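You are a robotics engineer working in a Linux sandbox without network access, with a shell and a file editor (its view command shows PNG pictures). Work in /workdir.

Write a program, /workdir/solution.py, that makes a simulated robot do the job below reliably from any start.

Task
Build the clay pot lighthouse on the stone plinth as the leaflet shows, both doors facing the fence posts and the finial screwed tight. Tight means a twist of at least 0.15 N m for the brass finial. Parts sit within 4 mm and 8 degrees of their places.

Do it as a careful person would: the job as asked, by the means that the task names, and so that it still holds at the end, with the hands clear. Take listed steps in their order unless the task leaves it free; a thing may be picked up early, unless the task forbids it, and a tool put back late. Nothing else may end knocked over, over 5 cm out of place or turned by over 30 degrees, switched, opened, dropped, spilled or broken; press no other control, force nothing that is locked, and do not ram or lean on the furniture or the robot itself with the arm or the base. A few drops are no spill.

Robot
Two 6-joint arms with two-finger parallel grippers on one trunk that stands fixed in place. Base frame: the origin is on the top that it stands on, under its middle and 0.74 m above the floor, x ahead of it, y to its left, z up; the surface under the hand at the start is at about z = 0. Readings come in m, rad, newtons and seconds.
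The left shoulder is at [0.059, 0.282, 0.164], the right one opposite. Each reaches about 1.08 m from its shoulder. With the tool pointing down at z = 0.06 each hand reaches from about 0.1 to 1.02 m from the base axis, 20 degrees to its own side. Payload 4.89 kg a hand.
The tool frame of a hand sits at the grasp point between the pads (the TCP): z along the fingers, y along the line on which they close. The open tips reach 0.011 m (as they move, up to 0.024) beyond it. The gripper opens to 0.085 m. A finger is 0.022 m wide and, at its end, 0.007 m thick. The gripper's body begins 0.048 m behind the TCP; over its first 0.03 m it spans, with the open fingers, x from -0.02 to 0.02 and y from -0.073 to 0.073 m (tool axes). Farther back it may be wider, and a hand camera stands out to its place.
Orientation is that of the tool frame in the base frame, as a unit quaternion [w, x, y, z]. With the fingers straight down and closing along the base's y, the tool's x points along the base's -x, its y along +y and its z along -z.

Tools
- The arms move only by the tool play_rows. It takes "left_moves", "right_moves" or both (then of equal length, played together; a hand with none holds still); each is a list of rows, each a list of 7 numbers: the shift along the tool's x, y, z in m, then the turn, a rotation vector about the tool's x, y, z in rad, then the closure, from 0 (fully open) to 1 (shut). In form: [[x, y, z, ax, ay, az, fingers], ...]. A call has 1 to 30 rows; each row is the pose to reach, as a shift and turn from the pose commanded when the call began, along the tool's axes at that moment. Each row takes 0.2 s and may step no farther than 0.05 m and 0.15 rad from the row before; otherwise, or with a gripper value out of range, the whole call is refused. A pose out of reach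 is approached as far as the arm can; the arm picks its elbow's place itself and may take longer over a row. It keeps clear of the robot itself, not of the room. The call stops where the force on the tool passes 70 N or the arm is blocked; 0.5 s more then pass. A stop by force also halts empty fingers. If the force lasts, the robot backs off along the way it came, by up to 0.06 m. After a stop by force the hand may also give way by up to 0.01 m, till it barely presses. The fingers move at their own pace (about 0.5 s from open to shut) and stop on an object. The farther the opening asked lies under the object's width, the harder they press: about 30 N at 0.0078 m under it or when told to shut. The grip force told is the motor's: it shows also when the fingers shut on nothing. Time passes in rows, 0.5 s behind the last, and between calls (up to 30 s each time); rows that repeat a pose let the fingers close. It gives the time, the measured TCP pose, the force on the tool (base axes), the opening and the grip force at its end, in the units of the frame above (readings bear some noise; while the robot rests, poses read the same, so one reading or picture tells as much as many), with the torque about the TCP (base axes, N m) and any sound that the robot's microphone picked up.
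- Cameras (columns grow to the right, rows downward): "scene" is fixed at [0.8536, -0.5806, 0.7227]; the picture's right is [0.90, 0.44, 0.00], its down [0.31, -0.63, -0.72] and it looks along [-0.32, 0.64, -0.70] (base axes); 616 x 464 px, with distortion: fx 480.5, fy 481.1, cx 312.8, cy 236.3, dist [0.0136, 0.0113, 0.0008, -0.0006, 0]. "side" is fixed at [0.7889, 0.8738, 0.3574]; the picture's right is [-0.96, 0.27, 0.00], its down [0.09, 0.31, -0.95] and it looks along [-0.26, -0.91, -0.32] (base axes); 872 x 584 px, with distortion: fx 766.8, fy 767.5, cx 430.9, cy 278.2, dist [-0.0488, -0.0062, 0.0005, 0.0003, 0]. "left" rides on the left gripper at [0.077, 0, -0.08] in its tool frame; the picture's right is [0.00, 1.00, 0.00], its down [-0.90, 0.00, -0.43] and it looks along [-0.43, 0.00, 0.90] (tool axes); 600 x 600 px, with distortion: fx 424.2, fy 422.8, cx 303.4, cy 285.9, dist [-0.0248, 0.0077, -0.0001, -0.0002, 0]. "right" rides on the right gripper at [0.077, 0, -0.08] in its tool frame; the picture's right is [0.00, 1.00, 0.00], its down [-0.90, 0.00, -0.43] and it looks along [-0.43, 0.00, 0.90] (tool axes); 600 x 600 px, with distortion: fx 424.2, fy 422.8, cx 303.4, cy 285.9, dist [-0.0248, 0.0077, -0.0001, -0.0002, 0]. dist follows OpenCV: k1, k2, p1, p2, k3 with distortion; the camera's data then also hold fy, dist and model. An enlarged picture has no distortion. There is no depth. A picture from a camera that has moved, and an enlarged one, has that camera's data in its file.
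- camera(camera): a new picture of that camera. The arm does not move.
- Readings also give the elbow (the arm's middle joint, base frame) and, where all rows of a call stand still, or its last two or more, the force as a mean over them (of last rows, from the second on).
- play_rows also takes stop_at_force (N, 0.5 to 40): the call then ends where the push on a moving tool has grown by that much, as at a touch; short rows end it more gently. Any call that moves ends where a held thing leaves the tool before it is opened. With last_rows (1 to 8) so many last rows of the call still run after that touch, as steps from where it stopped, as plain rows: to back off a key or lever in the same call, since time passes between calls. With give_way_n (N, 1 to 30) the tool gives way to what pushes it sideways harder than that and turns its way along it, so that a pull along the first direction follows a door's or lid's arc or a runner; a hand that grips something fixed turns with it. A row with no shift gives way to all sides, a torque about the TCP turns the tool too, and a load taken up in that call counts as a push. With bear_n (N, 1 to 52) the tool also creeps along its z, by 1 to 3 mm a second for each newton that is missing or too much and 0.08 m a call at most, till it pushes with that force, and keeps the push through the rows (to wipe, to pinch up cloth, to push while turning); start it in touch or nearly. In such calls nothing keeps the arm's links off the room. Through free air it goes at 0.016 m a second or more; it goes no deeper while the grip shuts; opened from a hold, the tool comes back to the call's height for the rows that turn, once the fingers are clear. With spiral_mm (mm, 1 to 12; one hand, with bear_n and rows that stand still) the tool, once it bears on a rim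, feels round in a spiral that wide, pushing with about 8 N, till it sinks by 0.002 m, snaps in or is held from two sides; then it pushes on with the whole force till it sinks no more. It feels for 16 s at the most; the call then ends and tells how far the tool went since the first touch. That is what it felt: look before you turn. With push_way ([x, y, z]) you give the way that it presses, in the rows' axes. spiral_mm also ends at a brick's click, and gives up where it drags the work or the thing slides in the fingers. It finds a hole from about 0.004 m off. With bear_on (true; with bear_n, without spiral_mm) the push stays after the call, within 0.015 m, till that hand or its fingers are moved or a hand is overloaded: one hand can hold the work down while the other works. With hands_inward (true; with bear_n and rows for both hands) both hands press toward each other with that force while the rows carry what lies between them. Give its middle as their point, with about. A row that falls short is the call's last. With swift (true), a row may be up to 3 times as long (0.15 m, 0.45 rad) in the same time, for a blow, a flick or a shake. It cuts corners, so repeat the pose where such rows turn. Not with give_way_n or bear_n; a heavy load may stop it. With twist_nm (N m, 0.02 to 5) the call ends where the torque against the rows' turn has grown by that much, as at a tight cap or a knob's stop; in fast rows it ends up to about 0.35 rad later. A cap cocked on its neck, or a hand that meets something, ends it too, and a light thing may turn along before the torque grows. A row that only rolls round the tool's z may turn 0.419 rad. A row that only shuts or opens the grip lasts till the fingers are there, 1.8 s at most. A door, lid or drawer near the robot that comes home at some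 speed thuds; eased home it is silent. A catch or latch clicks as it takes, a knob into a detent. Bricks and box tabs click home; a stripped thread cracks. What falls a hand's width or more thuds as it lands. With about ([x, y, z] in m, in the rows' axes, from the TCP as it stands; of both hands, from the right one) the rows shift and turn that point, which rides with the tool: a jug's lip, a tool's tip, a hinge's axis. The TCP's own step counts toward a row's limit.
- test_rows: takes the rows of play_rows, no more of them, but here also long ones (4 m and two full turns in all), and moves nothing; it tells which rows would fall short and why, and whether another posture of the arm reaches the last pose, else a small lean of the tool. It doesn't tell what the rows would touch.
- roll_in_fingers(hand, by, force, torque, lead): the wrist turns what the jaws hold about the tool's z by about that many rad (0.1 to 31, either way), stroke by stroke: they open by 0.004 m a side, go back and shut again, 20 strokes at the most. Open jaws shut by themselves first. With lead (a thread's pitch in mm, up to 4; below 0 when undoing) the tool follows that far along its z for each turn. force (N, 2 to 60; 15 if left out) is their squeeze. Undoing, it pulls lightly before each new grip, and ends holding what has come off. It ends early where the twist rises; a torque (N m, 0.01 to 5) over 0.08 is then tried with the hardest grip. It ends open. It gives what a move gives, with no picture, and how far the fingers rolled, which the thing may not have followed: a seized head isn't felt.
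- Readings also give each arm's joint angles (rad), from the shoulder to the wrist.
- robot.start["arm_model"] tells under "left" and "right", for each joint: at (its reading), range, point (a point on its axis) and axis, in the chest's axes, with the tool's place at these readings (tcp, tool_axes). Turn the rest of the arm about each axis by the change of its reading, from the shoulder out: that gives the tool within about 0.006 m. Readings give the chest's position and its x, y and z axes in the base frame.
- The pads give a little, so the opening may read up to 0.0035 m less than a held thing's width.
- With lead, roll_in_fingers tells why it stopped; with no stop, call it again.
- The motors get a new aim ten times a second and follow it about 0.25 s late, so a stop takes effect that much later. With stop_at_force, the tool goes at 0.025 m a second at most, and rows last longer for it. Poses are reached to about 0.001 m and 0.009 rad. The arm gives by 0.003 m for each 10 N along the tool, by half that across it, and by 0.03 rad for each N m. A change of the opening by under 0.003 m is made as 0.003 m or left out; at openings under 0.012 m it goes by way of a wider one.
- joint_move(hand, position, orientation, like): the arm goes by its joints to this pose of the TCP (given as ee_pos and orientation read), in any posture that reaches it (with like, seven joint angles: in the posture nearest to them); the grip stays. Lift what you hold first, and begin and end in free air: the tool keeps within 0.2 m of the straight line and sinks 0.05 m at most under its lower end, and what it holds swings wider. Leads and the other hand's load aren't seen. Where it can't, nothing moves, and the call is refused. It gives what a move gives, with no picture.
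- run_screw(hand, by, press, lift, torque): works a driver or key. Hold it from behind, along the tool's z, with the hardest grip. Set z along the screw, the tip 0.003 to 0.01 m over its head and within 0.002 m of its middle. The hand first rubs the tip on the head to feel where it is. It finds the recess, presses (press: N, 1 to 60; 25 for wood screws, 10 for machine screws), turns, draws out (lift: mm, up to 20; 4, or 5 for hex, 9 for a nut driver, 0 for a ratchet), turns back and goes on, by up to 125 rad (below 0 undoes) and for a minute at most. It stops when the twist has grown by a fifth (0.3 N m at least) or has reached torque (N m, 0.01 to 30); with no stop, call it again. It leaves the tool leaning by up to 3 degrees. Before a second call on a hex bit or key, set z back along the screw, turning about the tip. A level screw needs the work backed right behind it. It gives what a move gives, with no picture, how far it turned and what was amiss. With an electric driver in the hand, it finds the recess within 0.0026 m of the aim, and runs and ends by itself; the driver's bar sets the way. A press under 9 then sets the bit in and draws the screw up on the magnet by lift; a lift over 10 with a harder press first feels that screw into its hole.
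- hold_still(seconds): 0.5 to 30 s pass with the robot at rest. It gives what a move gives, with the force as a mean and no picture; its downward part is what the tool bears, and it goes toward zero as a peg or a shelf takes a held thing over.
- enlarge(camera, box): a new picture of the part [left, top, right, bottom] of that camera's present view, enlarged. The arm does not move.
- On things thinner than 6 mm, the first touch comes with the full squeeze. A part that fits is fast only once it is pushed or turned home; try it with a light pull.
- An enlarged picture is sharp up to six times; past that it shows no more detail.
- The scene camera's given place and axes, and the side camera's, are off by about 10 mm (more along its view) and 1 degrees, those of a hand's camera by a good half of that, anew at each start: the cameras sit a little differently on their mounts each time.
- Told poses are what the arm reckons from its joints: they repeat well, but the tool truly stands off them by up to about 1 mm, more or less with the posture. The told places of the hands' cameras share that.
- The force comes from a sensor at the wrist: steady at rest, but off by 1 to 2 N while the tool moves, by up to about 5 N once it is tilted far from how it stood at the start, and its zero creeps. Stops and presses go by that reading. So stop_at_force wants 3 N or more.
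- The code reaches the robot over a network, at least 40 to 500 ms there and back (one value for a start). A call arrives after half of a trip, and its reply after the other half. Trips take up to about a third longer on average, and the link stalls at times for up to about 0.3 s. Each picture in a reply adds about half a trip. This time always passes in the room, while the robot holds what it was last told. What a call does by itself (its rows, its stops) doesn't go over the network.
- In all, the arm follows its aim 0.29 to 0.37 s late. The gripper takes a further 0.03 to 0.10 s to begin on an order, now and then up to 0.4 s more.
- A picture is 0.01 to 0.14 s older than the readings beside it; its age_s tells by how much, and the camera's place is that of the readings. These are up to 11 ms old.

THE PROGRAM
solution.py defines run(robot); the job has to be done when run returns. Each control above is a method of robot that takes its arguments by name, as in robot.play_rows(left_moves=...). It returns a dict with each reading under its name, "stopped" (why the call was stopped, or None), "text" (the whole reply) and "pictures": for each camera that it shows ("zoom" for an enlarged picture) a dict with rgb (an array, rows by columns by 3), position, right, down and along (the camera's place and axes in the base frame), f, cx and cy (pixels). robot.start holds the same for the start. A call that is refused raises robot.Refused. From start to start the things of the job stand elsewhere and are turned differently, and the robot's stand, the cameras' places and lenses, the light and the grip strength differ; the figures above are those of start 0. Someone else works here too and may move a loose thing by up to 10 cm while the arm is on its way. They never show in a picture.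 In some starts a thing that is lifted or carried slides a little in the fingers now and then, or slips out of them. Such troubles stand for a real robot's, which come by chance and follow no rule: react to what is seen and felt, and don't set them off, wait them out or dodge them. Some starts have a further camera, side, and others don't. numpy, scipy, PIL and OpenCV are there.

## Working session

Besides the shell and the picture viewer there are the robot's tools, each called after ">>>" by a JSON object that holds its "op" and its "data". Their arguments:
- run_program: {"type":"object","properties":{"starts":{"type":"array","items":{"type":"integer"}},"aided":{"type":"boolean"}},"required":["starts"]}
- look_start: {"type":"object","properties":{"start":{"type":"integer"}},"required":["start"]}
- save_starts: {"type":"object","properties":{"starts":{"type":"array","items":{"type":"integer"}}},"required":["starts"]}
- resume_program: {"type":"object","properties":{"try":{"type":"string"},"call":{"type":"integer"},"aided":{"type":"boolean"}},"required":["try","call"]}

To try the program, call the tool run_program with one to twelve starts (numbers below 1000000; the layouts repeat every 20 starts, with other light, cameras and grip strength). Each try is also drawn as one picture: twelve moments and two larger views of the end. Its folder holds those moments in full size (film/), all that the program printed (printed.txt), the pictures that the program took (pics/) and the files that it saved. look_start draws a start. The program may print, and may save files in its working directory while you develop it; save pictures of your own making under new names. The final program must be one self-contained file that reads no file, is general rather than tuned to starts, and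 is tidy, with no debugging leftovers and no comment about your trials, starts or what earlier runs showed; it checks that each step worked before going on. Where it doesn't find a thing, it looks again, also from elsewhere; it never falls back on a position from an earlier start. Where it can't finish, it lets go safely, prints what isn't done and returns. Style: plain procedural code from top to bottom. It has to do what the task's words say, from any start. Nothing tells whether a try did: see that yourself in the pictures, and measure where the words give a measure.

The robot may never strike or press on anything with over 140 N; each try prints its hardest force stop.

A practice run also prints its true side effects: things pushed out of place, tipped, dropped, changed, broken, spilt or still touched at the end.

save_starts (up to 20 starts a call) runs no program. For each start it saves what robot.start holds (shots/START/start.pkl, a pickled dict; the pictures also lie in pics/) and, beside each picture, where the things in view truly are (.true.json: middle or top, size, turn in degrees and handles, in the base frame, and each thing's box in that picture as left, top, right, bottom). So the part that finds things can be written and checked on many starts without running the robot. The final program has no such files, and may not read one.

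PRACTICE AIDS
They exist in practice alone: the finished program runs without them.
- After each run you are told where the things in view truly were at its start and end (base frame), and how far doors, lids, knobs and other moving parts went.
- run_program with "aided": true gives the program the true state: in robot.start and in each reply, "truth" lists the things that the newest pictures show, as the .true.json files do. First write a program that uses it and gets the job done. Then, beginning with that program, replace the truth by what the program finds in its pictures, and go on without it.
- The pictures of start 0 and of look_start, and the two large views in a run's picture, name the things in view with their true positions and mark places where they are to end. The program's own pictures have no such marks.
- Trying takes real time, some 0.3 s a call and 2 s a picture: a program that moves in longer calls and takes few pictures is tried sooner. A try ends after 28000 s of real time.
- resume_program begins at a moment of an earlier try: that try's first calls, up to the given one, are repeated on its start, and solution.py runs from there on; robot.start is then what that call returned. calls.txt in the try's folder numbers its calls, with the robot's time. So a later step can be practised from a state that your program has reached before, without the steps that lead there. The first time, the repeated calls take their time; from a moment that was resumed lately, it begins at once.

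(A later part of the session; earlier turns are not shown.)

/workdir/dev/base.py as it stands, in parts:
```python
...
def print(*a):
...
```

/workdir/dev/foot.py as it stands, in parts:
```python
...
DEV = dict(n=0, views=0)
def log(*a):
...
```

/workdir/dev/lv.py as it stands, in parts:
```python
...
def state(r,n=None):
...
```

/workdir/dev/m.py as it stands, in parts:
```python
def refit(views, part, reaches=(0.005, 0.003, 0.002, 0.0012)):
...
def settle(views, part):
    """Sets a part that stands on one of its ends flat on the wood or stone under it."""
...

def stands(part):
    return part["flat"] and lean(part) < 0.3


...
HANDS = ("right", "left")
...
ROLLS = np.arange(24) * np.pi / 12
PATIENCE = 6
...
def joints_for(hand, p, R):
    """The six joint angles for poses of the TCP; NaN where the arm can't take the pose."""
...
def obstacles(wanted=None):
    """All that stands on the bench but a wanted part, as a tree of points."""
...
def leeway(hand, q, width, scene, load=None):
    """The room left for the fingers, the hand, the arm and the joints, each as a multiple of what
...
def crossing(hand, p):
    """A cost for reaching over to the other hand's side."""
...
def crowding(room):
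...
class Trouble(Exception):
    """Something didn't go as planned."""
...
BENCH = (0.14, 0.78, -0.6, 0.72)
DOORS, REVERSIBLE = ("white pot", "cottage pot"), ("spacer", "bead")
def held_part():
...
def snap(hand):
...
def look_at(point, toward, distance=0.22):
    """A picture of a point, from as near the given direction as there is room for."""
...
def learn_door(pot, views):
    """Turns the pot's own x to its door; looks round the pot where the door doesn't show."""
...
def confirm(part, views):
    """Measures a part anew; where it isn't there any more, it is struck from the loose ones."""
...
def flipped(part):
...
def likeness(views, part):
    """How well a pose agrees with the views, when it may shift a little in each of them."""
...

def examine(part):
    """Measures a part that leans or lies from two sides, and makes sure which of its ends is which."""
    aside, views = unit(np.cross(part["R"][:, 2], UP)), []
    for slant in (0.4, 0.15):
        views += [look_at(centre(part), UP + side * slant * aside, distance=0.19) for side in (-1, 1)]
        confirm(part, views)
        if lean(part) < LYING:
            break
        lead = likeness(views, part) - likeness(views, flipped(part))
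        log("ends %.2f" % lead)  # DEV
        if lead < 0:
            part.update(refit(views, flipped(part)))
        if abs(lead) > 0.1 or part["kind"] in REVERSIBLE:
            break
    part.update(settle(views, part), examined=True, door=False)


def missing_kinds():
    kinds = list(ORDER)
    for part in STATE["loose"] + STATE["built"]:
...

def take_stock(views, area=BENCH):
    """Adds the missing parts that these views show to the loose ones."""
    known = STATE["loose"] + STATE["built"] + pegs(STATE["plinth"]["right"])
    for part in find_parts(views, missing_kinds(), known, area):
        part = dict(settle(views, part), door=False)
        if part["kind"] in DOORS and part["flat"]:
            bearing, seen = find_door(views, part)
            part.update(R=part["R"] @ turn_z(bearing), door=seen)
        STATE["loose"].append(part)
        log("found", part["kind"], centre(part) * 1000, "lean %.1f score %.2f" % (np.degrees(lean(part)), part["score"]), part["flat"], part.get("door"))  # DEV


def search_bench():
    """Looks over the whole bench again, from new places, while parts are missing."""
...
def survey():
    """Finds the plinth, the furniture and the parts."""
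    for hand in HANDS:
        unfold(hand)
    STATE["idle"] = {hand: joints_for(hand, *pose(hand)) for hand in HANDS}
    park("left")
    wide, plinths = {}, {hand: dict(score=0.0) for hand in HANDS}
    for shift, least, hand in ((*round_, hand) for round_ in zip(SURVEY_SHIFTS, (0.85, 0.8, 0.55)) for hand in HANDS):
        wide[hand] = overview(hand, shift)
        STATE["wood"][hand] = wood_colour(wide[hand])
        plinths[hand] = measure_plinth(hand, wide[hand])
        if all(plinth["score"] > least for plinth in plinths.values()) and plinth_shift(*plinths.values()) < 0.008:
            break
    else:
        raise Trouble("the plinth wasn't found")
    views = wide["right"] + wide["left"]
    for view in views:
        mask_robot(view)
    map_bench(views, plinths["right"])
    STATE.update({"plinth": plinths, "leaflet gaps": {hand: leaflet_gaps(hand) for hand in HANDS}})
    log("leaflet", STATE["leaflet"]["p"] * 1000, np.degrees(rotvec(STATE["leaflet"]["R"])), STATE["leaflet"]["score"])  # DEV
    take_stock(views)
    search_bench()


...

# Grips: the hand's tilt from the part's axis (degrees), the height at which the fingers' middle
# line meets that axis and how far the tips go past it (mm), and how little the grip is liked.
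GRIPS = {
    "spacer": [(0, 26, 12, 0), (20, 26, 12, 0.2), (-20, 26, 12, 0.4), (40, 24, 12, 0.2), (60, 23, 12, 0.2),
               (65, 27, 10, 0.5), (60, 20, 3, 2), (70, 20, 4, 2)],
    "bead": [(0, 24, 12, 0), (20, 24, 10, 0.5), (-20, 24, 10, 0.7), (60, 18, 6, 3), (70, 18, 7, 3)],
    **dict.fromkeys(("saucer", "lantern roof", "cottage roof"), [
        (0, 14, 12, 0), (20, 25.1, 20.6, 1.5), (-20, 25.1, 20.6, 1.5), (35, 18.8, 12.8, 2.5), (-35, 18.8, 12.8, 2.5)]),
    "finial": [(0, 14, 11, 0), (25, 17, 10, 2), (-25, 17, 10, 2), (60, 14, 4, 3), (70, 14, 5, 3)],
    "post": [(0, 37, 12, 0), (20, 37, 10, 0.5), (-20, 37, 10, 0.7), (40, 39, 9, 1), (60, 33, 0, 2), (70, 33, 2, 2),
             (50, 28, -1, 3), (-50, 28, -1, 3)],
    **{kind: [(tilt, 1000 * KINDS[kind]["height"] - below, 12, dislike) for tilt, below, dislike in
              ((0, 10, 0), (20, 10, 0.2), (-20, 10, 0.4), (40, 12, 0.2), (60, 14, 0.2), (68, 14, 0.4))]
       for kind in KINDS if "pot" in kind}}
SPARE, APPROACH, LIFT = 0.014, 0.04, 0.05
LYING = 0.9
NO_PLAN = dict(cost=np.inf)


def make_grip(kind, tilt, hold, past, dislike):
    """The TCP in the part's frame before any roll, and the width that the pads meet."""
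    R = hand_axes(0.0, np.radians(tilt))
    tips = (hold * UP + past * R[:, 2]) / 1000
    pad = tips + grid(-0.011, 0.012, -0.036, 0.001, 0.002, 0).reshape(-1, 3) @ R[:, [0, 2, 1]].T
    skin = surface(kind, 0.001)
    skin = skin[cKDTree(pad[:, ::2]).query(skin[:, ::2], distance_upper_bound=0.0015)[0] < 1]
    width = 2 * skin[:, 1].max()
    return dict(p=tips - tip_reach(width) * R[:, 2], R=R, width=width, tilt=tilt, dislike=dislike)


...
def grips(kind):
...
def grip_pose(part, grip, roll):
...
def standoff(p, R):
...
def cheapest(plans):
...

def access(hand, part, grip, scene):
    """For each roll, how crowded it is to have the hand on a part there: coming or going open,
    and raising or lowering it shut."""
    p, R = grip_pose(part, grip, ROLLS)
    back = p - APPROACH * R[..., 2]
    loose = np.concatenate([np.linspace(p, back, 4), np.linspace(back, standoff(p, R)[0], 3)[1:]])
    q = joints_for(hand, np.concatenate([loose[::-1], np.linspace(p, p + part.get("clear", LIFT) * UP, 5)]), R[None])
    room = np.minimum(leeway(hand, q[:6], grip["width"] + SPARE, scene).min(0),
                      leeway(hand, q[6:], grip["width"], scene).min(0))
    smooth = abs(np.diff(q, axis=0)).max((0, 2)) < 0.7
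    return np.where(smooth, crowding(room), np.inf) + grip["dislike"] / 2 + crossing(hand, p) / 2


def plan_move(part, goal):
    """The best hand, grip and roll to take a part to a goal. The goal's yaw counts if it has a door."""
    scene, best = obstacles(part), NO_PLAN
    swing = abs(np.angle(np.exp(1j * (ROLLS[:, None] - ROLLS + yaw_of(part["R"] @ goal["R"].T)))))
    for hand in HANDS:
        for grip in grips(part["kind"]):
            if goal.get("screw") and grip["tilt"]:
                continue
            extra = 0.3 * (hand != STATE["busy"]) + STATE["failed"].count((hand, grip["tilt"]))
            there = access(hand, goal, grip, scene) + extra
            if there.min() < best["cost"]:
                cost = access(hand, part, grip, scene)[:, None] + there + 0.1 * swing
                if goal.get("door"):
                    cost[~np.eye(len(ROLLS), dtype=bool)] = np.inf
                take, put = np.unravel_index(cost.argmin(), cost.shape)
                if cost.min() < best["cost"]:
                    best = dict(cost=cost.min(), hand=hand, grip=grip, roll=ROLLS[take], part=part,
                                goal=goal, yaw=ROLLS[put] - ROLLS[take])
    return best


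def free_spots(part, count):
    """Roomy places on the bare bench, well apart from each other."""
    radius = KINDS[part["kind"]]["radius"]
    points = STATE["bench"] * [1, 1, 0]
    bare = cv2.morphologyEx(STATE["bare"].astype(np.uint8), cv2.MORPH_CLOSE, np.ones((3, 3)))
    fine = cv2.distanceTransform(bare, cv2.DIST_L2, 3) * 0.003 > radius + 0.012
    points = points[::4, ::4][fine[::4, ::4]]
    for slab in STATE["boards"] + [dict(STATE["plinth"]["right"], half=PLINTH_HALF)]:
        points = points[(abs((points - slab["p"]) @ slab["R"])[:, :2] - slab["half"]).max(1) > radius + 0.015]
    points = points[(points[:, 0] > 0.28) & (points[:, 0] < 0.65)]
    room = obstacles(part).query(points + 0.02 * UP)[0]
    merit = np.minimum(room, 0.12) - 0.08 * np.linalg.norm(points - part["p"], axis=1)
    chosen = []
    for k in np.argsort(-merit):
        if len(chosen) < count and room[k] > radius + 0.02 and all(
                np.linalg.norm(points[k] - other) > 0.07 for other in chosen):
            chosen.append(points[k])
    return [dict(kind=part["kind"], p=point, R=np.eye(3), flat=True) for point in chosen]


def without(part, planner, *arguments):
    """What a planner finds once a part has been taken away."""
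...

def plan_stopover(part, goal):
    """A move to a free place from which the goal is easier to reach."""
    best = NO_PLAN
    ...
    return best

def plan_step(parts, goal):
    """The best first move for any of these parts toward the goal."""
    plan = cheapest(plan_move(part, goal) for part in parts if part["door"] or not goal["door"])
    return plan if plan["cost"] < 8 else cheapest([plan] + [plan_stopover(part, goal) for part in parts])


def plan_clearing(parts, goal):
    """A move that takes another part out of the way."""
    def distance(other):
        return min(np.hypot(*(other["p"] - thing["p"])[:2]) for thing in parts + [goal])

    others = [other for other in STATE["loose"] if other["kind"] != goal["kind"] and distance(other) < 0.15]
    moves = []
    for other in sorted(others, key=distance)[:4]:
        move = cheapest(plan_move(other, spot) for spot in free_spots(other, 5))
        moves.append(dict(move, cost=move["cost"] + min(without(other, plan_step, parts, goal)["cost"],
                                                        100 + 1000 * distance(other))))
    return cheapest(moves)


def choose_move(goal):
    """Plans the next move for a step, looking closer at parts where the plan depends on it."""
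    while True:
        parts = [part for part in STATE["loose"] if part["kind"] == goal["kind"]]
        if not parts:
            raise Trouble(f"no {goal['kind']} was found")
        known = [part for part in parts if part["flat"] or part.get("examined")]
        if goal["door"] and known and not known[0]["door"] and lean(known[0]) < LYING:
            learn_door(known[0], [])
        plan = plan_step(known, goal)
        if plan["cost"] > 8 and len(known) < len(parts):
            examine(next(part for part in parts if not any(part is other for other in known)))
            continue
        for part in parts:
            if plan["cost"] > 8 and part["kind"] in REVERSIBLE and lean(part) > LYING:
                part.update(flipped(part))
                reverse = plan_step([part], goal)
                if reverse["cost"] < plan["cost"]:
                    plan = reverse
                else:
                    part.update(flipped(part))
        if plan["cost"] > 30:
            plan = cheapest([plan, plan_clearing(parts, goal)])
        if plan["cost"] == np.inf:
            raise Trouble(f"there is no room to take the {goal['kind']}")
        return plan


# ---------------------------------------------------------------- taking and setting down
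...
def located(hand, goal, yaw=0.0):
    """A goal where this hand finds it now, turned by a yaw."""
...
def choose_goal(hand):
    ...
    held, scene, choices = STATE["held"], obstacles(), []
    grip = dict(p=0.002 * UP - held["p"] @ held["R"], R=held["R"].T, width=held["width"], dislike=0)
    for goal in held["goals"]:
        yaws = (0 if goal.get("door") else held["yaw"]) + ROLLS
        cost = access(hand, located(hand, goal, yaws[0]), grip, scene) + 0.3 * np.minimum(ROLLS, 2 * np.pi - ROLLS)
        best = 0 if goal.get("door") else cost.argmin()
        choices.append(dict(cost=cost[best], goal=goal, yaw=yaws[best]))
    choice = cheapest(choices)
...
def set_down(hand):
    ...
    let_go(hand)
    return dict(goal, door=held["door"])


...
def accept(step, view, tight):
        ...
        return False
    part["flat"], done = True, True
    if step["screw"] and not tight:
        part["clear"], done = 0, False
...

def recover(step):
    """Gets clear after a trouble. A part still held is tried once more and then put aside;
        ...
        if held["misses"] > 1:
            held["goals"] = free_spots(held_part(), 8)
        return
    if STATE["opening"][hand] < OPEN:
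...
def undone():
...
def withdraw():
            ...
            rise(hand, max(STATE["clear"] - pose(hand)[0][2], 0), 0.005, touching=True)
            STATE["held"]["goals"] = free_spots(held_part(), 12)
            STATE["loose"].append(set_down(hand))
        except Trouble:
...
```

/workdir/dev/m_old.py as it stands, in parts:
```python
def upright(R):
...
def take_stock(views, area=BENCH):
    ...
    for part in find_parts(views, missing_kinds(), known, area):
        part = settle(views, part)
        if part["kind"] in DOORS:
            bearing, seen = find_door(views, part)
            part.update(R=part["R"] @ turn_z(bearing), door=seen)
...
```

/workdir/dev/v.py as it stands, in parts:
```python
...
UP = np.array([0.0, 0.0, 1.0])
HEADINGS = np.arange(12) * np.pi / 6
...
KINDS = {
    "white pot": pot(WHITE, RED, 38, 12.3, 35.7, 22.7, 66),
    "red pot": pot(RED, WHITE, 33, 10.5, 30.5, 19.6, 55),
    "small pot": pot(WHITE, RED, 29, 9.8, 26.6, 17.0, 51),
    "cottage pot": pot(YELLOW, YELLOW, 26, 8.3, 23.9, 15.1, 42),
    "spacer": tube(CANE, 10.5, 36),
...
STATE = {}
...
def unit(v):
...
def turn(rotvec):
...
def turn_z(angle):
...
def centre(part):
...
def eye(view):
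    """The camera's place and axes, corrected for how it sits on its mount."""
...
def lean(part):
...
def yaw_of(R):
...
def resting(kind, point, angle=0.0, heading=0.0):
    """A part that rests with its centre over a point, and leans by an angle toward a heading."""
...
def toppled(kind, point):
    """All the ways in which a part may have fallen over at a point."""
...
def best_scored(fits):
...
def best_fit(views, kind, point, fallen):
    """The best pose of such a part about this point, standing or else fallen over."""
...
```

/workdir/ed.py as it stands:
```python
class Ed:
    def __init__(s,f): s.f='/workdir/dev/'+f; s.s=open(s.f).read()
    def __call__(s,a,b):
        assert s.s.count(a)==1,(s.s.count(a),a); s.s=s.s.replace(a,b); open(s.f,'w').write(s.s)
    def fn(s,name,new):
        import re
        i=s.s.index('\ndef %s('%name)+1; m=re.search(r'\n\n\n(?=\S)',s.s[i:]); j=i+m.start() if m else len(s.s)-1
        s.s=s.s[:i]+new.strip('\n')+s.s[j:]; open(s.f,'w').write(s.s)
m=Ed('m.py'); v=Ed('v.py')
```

```bash
cd /workdir; python3 - <<'E'
from ed import *
i=m.s.index('# Grips: the hand'); j=m.s.index('def make_grip')
m(m.s[i:j],'''# Grips: the hand's tilt from the part's axis (degrees), the height at which the fingers' middle
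# line meets that axis and how far the tips go past it (mm), and how little the grip is liked.
# Tilts of 90 degrees and more are for parts that have fallen over.
DISCS = ("saucer", "lantern roof", "cottage roof")
GRIPS = {
    "spacer": [(0, 26, 12, 0), (20, 26, 12, 0.2), (-20, 26, 12, 0.4), (40, 24, 12, 0.2), (60, 23, 12, 0.2),
               (65, 27, 10, 0.5), (60, 20, 3, 2), (70, 20, 4, 2), (90, 18, 7, 1)],
    "bead": [(0, 24, 12, 0), (20, 24, 10, 0.5), (-20, 24, 10, 0.7), (60, 18, 6, 3), (70, 18, 7, 3), (90, 13, 9, 1)],
    "finial": [(0, 14, 11, 0), (25, 17, 10, 2), (-25, 17, 10, 2), (60, 14, 4, 3), (70, 14, 5, 3),
               (90, 8, 8, 1), (-90, 8, 8, 1)],
    "post": [(0, 37, 12, 0), (20, 37, 10, 0.5), (-20, 37, 10, 0.7), (40, 39, 9, 1), (60, 33, 0, 2), (70, 33, 2, 2),
             (50, 28, -1, 3), (-50, 28, -1, 3), (90, 22, 5, 1), (-90, 22, 5, 1)],
    **dict.fromkeys(DISCS, [
        (0, 14, 12, 0), (20, 25.1, 20.6, 1.5), (-20, 25.1, 20.6, 1.5), (35, 18.8, 12.8, 2.5), (-35, 18.8, 12.8, 2.5),
        (90, 4, 9, 2), (-90, 4, 9, 2), (-100, 4, 4, 2), (115, 4, 5, 2), (-120, 1, 4, 2), (150, 4, 4, 1),
        (-150, 4, 4, 1), (180, 4, 5, 1)]),
    **{kind: [(tilt, 1000 * KINDS[kind]["height"] - below, 12, dislike) for tilt, below, dislike in
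              ((0, 10, 0), (20, 10, 0.2), (-20, 10, 0.4), (40, 12, 0.2), (60, 14, 0.2), (68, 14, 0.4))]
       + [(tilt, 6, 10, 2) for tilt in (105, -105, 140, -140)] for kind in KINDS if "pot" in kind}}
SPARE, APPROACH, LIFT = 0.014, 0.04, 0.05
LYING = 0.9
TIPPING = np.radians([55, 70])
NO_PLAN = dict(cost=np.inf)
EASY, DETOUR = 8, 2


''')
m.fn("access",'''
def access(hand, part, grip, scene):
    """For each roll, how crowded it is to have the hand on a part there: coming or going open,
    and raising or lowering it shut."""
    p, R = grip_pose(part, grip, ROLLS)
    cost, level = np.full(len(ROLLS), np.inf), (abs(R[:, 2, 1]) < 0.35) & (R[:, 2, 2] < -0.25)
    if level.any():
        p, R = p[level], R[level]
        back = p - APPROACH * R[..., 2]
        way = [np.linspace(standoff(p, R)[0], back, 3)[:2], np.linspace(back, p, 4),
               np.linspace(p, p + part.get("clear", LIFT) * UP, 5)]
        q = joints_for(hand, np.concatenate(way), R[None])
        room = np.minimum(leeway(hand, q[:6], grip["width"] + SPARE, scene).min(0),
                          leeway(hand, q[6:], grip["width"], scene).min(0))
        smooth = abs(np.diff(q, axis=0)).max((0, 2)) < 0.7
        cost[level] = np.where(smooth, crowding(room), np.inf) + grip["dislike"] / 2 + crossing(hand, p) / 2
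    return cost


def rated(part, scene):
    """A part's pose with the cost of having each hand on it, by each grip and roll."""
    costs = np.full((len(HANDS), len(grips(part["kind"])), len(ROLLS)), np.inf)
    for (h, hand), (g, grip) in itertools.product(enumerate(HANDS), enumerate(grips(part["kind"]))):
        failures = STATE["failed"].count((hand, grip["tilt"]))
        if failures < PATIENCE and not (part.get("screw") and grip["tilt"]):
            costs[h, g] = access(hand, part, grip, scene) + failures / 2 + 0.15 * (hand != STATE["busy"])
    return dict(part, costs=costs)
''')
m.fn("plan_move",'''
def plan_move(start, end, yaw=None):
    """The best hand, grip and roll between two rated poses. A part with a door keeps the given yaw there."""
    shifts = ROLLS - ROLLS[:, None]
    cost = start["costs"][..., None] + end["costs"][..., None, :]
    cost += 0.1 * abs(np.angle(np.exp(1j * (shifts - yaw_of(start["R"] @ end["R"].T)))))
    if yaw is not None:
        cost[..., np.cos(shifts - yaw) < 0.99] = np.inf
    h, g, take, put = np.unravel_index(cost.argmin(), cost.shape)
    return dict(cost=cost.min(), hand=HANDS[h], grip=grips(start["kind"])[g], roll=ROLLS[take], yaw=shifts[take, put],
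                goal=dict(end, door=yaw is not None))
''')
m('''    radius = KINDS[part["kind"]]["radius"]
    points = STATE["bench"] * [1, 1, 0]''','''    radius = max(KINDS[part["kind"]]["radius"], KINDS[part["kind"]]["height"] * 0.6 * (lean(part) > LYING))
    points = STATE["bench"] * [1, 1, 0]''')
m('''    return [dict(kind=part["kind"], p=point, R=np.eye(3), flat=True) for point in chosen]
''','''    return [dict(resting(part["kind"], point), flat=True) for point in chosen]


def fallen_stops(spot):
    """Other ways to put a part down at a spot: as it may have fallen, or a disc aslant on its edge,
    from where it tips upright."""
    kind = spot["kind"]
    stops = [dict(stop, flat=False) for stop in toppled(kind, spot["p"])]
    if kind in DISCS:
        stops = [stop for stop in stops if lean(stop) > 2]
        for angle, heading in itertools.product(TIPPING, HEADINGS):
            R, edge = turn_z(heading) @ turn([0, angle, 0]), [KINDS[kind]["radius"], 0, 0]
            stops.append(dict(kind=kind, p=spot["p"] + turn_z(heading) @ edge - R @ edge, R=R, ends=spot))
    return stops
''')
m.fn("plan_stopover",'''
def plan_stopover(start, goal, scene):
    """A move to a free place from which the goal is easier to reach, in one more move or in two."""
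    spots = [rated(spot, scene) for spot in free_spots(start, 6)]
    fallen = [rated(stop, scene) for spot in spots[:3] if lean(start) > LYING for stop in fallen_stops(spot)]
    for stop in spots + fallen:
        stop["onward"] = plan_move(stop, goal) if stands(stop) or not goal["door"] else NO_PLAN
    ways = [stop for stop in spots + fallen if stop.get("ends", stop)["onward"]["cost"] < np.inf]
    best = NO_PLAN
    for stop in spots + fallen:
        onward = stop.get("ends", stop)["onward"]
        first = plan_move(start, stop, -onward["yaw"] if start["door"] and goal["door"] else None)
        rest = onward["cost"]
        if first["cost"] + 2 * DETOUR < best["cost"] and lean(start) > LYING and "ends" not in stop:
            rest = min([rest] + [plan_move(stop, way)["cost"] + DETOUR + way.get("ends", way)["onward"]["cost"]
                                 for way in ways])
        best = cheapest([best, dict(first, cost=first["cost"] + DETOUR + rest)])
    return best
''')
m.fn("plan_step",'''
def plan_step(parts, goal):
    """The best first move for any of these parts toward the goal."""
    direct, detours = [], []
    for part in parts:
        scene = obstacles(part)
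        ends = rated(part, scene), rated(goal, scene)
        if part["door"] or not goal["door"]:
            direct.append(dict(plan_move(*ends, 0 if goal["door"] else None), part=part))
        detours.append((part, *ends, scene))
    plan = cheapest(direct)
    if plan["cost"] > EASY:
        plan = cheapest([plan] + [dict(plan_stopover(*rest), part=part) for part, *rest in detours])
    return plan
''')
m.fn("plan_clearing",'''
def plan_clearing(parts, goal):
    """A move that takes another part out of the way."""
    def distance(other):
        return min(np.hypot(*(other["p"] - thing["p"])[:2]) for thing in parts + [goal])

    others = [other for other in STATE["loose"] if other["kind"] != goal["kind"] and distance(other) < 0.15]
    moves = []
    for other in sorted(others, key=distance)[:4]:
        scene = obstacles(other)
        start = rated(other, scene)
        move = cheapest(plan_move(start, rated(spot, scene)) for spot in free_spots(other, 5))
        if move["cost"] < np.inf:
            gain = min(without(other, plan_step, parts, goal)["cost"], 100 + 1000 * distance(other))
            moves.append(dict(move, cost=move["cost"] + gain, part=other))
    return cheapest(moves)
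''')
m.fn("choose_move",'''
def choose_move(goal):
    """Plans the next move for a step, looking closer at parts where the plan depends on it."""
    while True:
        parts = [part for part in STATE["loose"] if part["kind"] == goal["kind"]]
        if not parts:
            raise Trouble(f"no {goal['kind']} was found")
        known = [part for part in parts if part["sure"]]
        if goal["door"] and known and not known[0]["door"] and lean(known[0]) < LYING:
            learn_door(known[0], [])
        plan = plan_step(known, goal)
        if plan["cost"] > EASY and len(known) < len(parts):
            examine(next(part for part in parts if not part["sure"]))
            continue
        for part in parts:
            if plan["cost"] > EASY and part["kind"] in REVERSIBLE and lean(part) > LYING:
                part.update(flipped(part))
                reverse = plan_step([part], goal)
                if reverse["cost"] < plan["cost"]:
                    plan = reverse
                else:
                    part.update(flipped(part))
        if plan["cost"] > 50:
            plan = cheapest([plan, plan_clearing(parts, goal)])
        if plan["cost"] == np.inf:
            raise Trouble(f"there is no room to take the {goal['kind']}")
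        return plan
''')
m('''def stands(part):
    return part["flat"] and lean(part) < 0.3
''','''def stands(part):
    return lean(part) < 0.01
''')
m.fn("examine",'''
def examine(part):
    """Looks closely at a part from two sides, and makes sure how it lies and which of its ends is which."""
    aside, views = unit(np.cross(part["R"][:, 2] + [0.1, 0, 0], UP)), []
    for slant in (1, 0.4) if part["kind"] in DISCS else (0.4, 0.15):
        views += [look_at(centre(part), UP + side * slant * aside, distance=0.19) for side in (-1, 1)]
        seen = refit(views, dict(part, flat=False))
        other = best_scored(refit(views, best_fit(views, part["kind"], centre(part), fallen)) for fallen in (0, 1))
        log("examine", part["kind"], *("%s lean %.0f score %.2f;" % (centre(x) * 1000, np.degrees(lean(x)), x["score"]) for x in (seen, other)))  # DEV
        part.update(other if other["score"] > seen["score"] + 0.03 else seen, flat=False)
        confirm(part, views)
        lead = likeness(views, part) - likeness(views, flipped(part)) if LYING < lean(part) < 2 else 1
        log("ends %.2f" % lead)  # DEV
        if lead < 0:
            part.update(refit(views, flipped(part)))
        if abs(lead) > 0.1 or part["kind"] in REVERSIBLE:
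            break
    part.update(settle(views, part), sure=True, door=False)
''')
m('''def take_stock(views, area=BENCH):
    """Adds the missing parts that these views show to the loose ones."""''','''def take_stock(views, area=BENCH, undisturbed=False):
    """Adds the missing parts that these views show to the loose ones."""''')
m('''        part = dict(settle(views, part), door=False)
        if part["kind"] in DOORS and part["flat"]:''','''        part = settle(views, part)
        part.update(door=False, sure=undisturbed and stands(part))
        if part["kind"] in DOORS and part["sure"]:''')
m("    take_stock(views)\n","    take_stock(views, undisturbed=True)\n")
m('''    grip = dict(p=0.002 * UP - held["p"] @ held["R"], R=held["R"].T, width=held["width"], dislike=0)
    for goal in held["goals"]:
        yaws = (0 if goal.get("door") else held["yaw"]) + ROLLS
        cost = access(hand, located(hand, goal, yaws[0]), grip, scene) + 0.3 * np.minimum(ROLLS, 2 * np.pi - ROLLS)
        best = 0 if goal.get("door") else cost.argmin()
        choices.append(dict(cost=cost[best], goal=goal, yaw=yaws[best]))''','''    grip = dict(p=-held["p"] @ held["R"], R=held["R"].T, width=held["width"], dislike=0)
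    for goal in held["goals"]:
        end = located(hand, goal, held["yaw"])
        cost = access(hand, dict(end, p=end["p"] + 0.002 * UP), grip, scene) + 0.3 * np.minimum(ROLLS, 2 * np.pi - ROLLS)
        best = 0 if goal.get("door") else cost.argmin()
        choices.append(dict(cost=cost[best] + 10 * lean(end), goal=goal, yaw=held["yaw"] + ROLLS[best]))''')
m('''    return dict(goal, door=held["door"])
''','''    return dict(goal.get("ends", goal), door=held["door"], sure="ends" not in goal)
''')
m('''        STATE["loose"].append(part)
        confirm(part, [snap(hand)])
        return
''','''        STATE["loose"].append(part)
        if part["sure"]:
            confirm(part, [snap(hand)])
        return
''')
m('''    part["flat"], done = True, True
''','''    part["flat"] = part["sure"] = done = True
''')
m('''            held["goals"] = free_spots(held_part(), 8)
''','''            put_aside()
''')
m('''            STATE["held"]["goals"] = free_spots(held_part(), 12)
''','''            put_aside()
''')
m('''def recover(step):''','''def put_aside():
    """Makes the free places on the bench the held part's goals."""
    spots = free_spots(held_part(), 10)
    STATE["held"].update(goals=spots + [stop for spot in spots[:3] for stop in fallen_stops(spot)], yaw=0.0)


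def recover(step):''')
E
python3 build.py dev
cat >> dev/lv.py <<'E'
_up=upgrade
def upgrade(r):
    _up(r)
    for p in STATE['loose']: p.setdefault('sure',p['flat'] or p.get('examined',False))
def showplan(plan):
    if plan['cost']==np.inf: return 'none'
    g=plan['goal']
    return 'cost %.1f %s %s tilt %d roll %.0f yaw %.0f from %s to %s lean %.0f heading %.0f'%(plan['cost'],plan['part']['kind'],plan['hand'],plan['grip']['tilt'],np.degrees(plan['roll']),np.degrees(plan['yaw']),(centre(plan['part'])*1000).round(),'GOAL' if 'place' in g else (g['p']*1000).round(),np.degrees(lean(g)),np.degrees(np.arctan2(g['R'][1,2],g['R'][0,2])))
E
ls runs/019_start59/states | tail -20 | head -6; python3 - <<'E'
from dev.lv import *
import time
r='019_start59'; S=state(r,454); upgrade(r); STATE['failed']=[]
print([(p['kind'],centre(p),p['sure']) for p in STATE['loose']])
t=time.time(); plan=choose_move(located('right',undone()[0])); print(showplan(plan),time.time()-t)
STATE['loose']=[dict(plan['goal'],sure=True,door=False)]
t=time.time(); plan=choose_move(located('right',undone()[0])); print(showplan(plan),time.time()-t)
E
```

```text
0409_hover.pkl
0418_step.pkl
0435_hover.pkl
0444_step.pkl
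0452_step.pkl
0453_step.pkl
[('post', array([0.7, 0.2, 0. ]), True)]
cost 9.3 post left tilt -90 roll 180 yaw -180 from [676. 237.   7.] to [640. 130.   7.] lean 90 heading -90 4.818772792816162
cost 4.3 post right tilt 60 roll 180 yaw 165 from [640. 108.   7.] to GOAL lean 0 heading 0 0.8464696407318115
```

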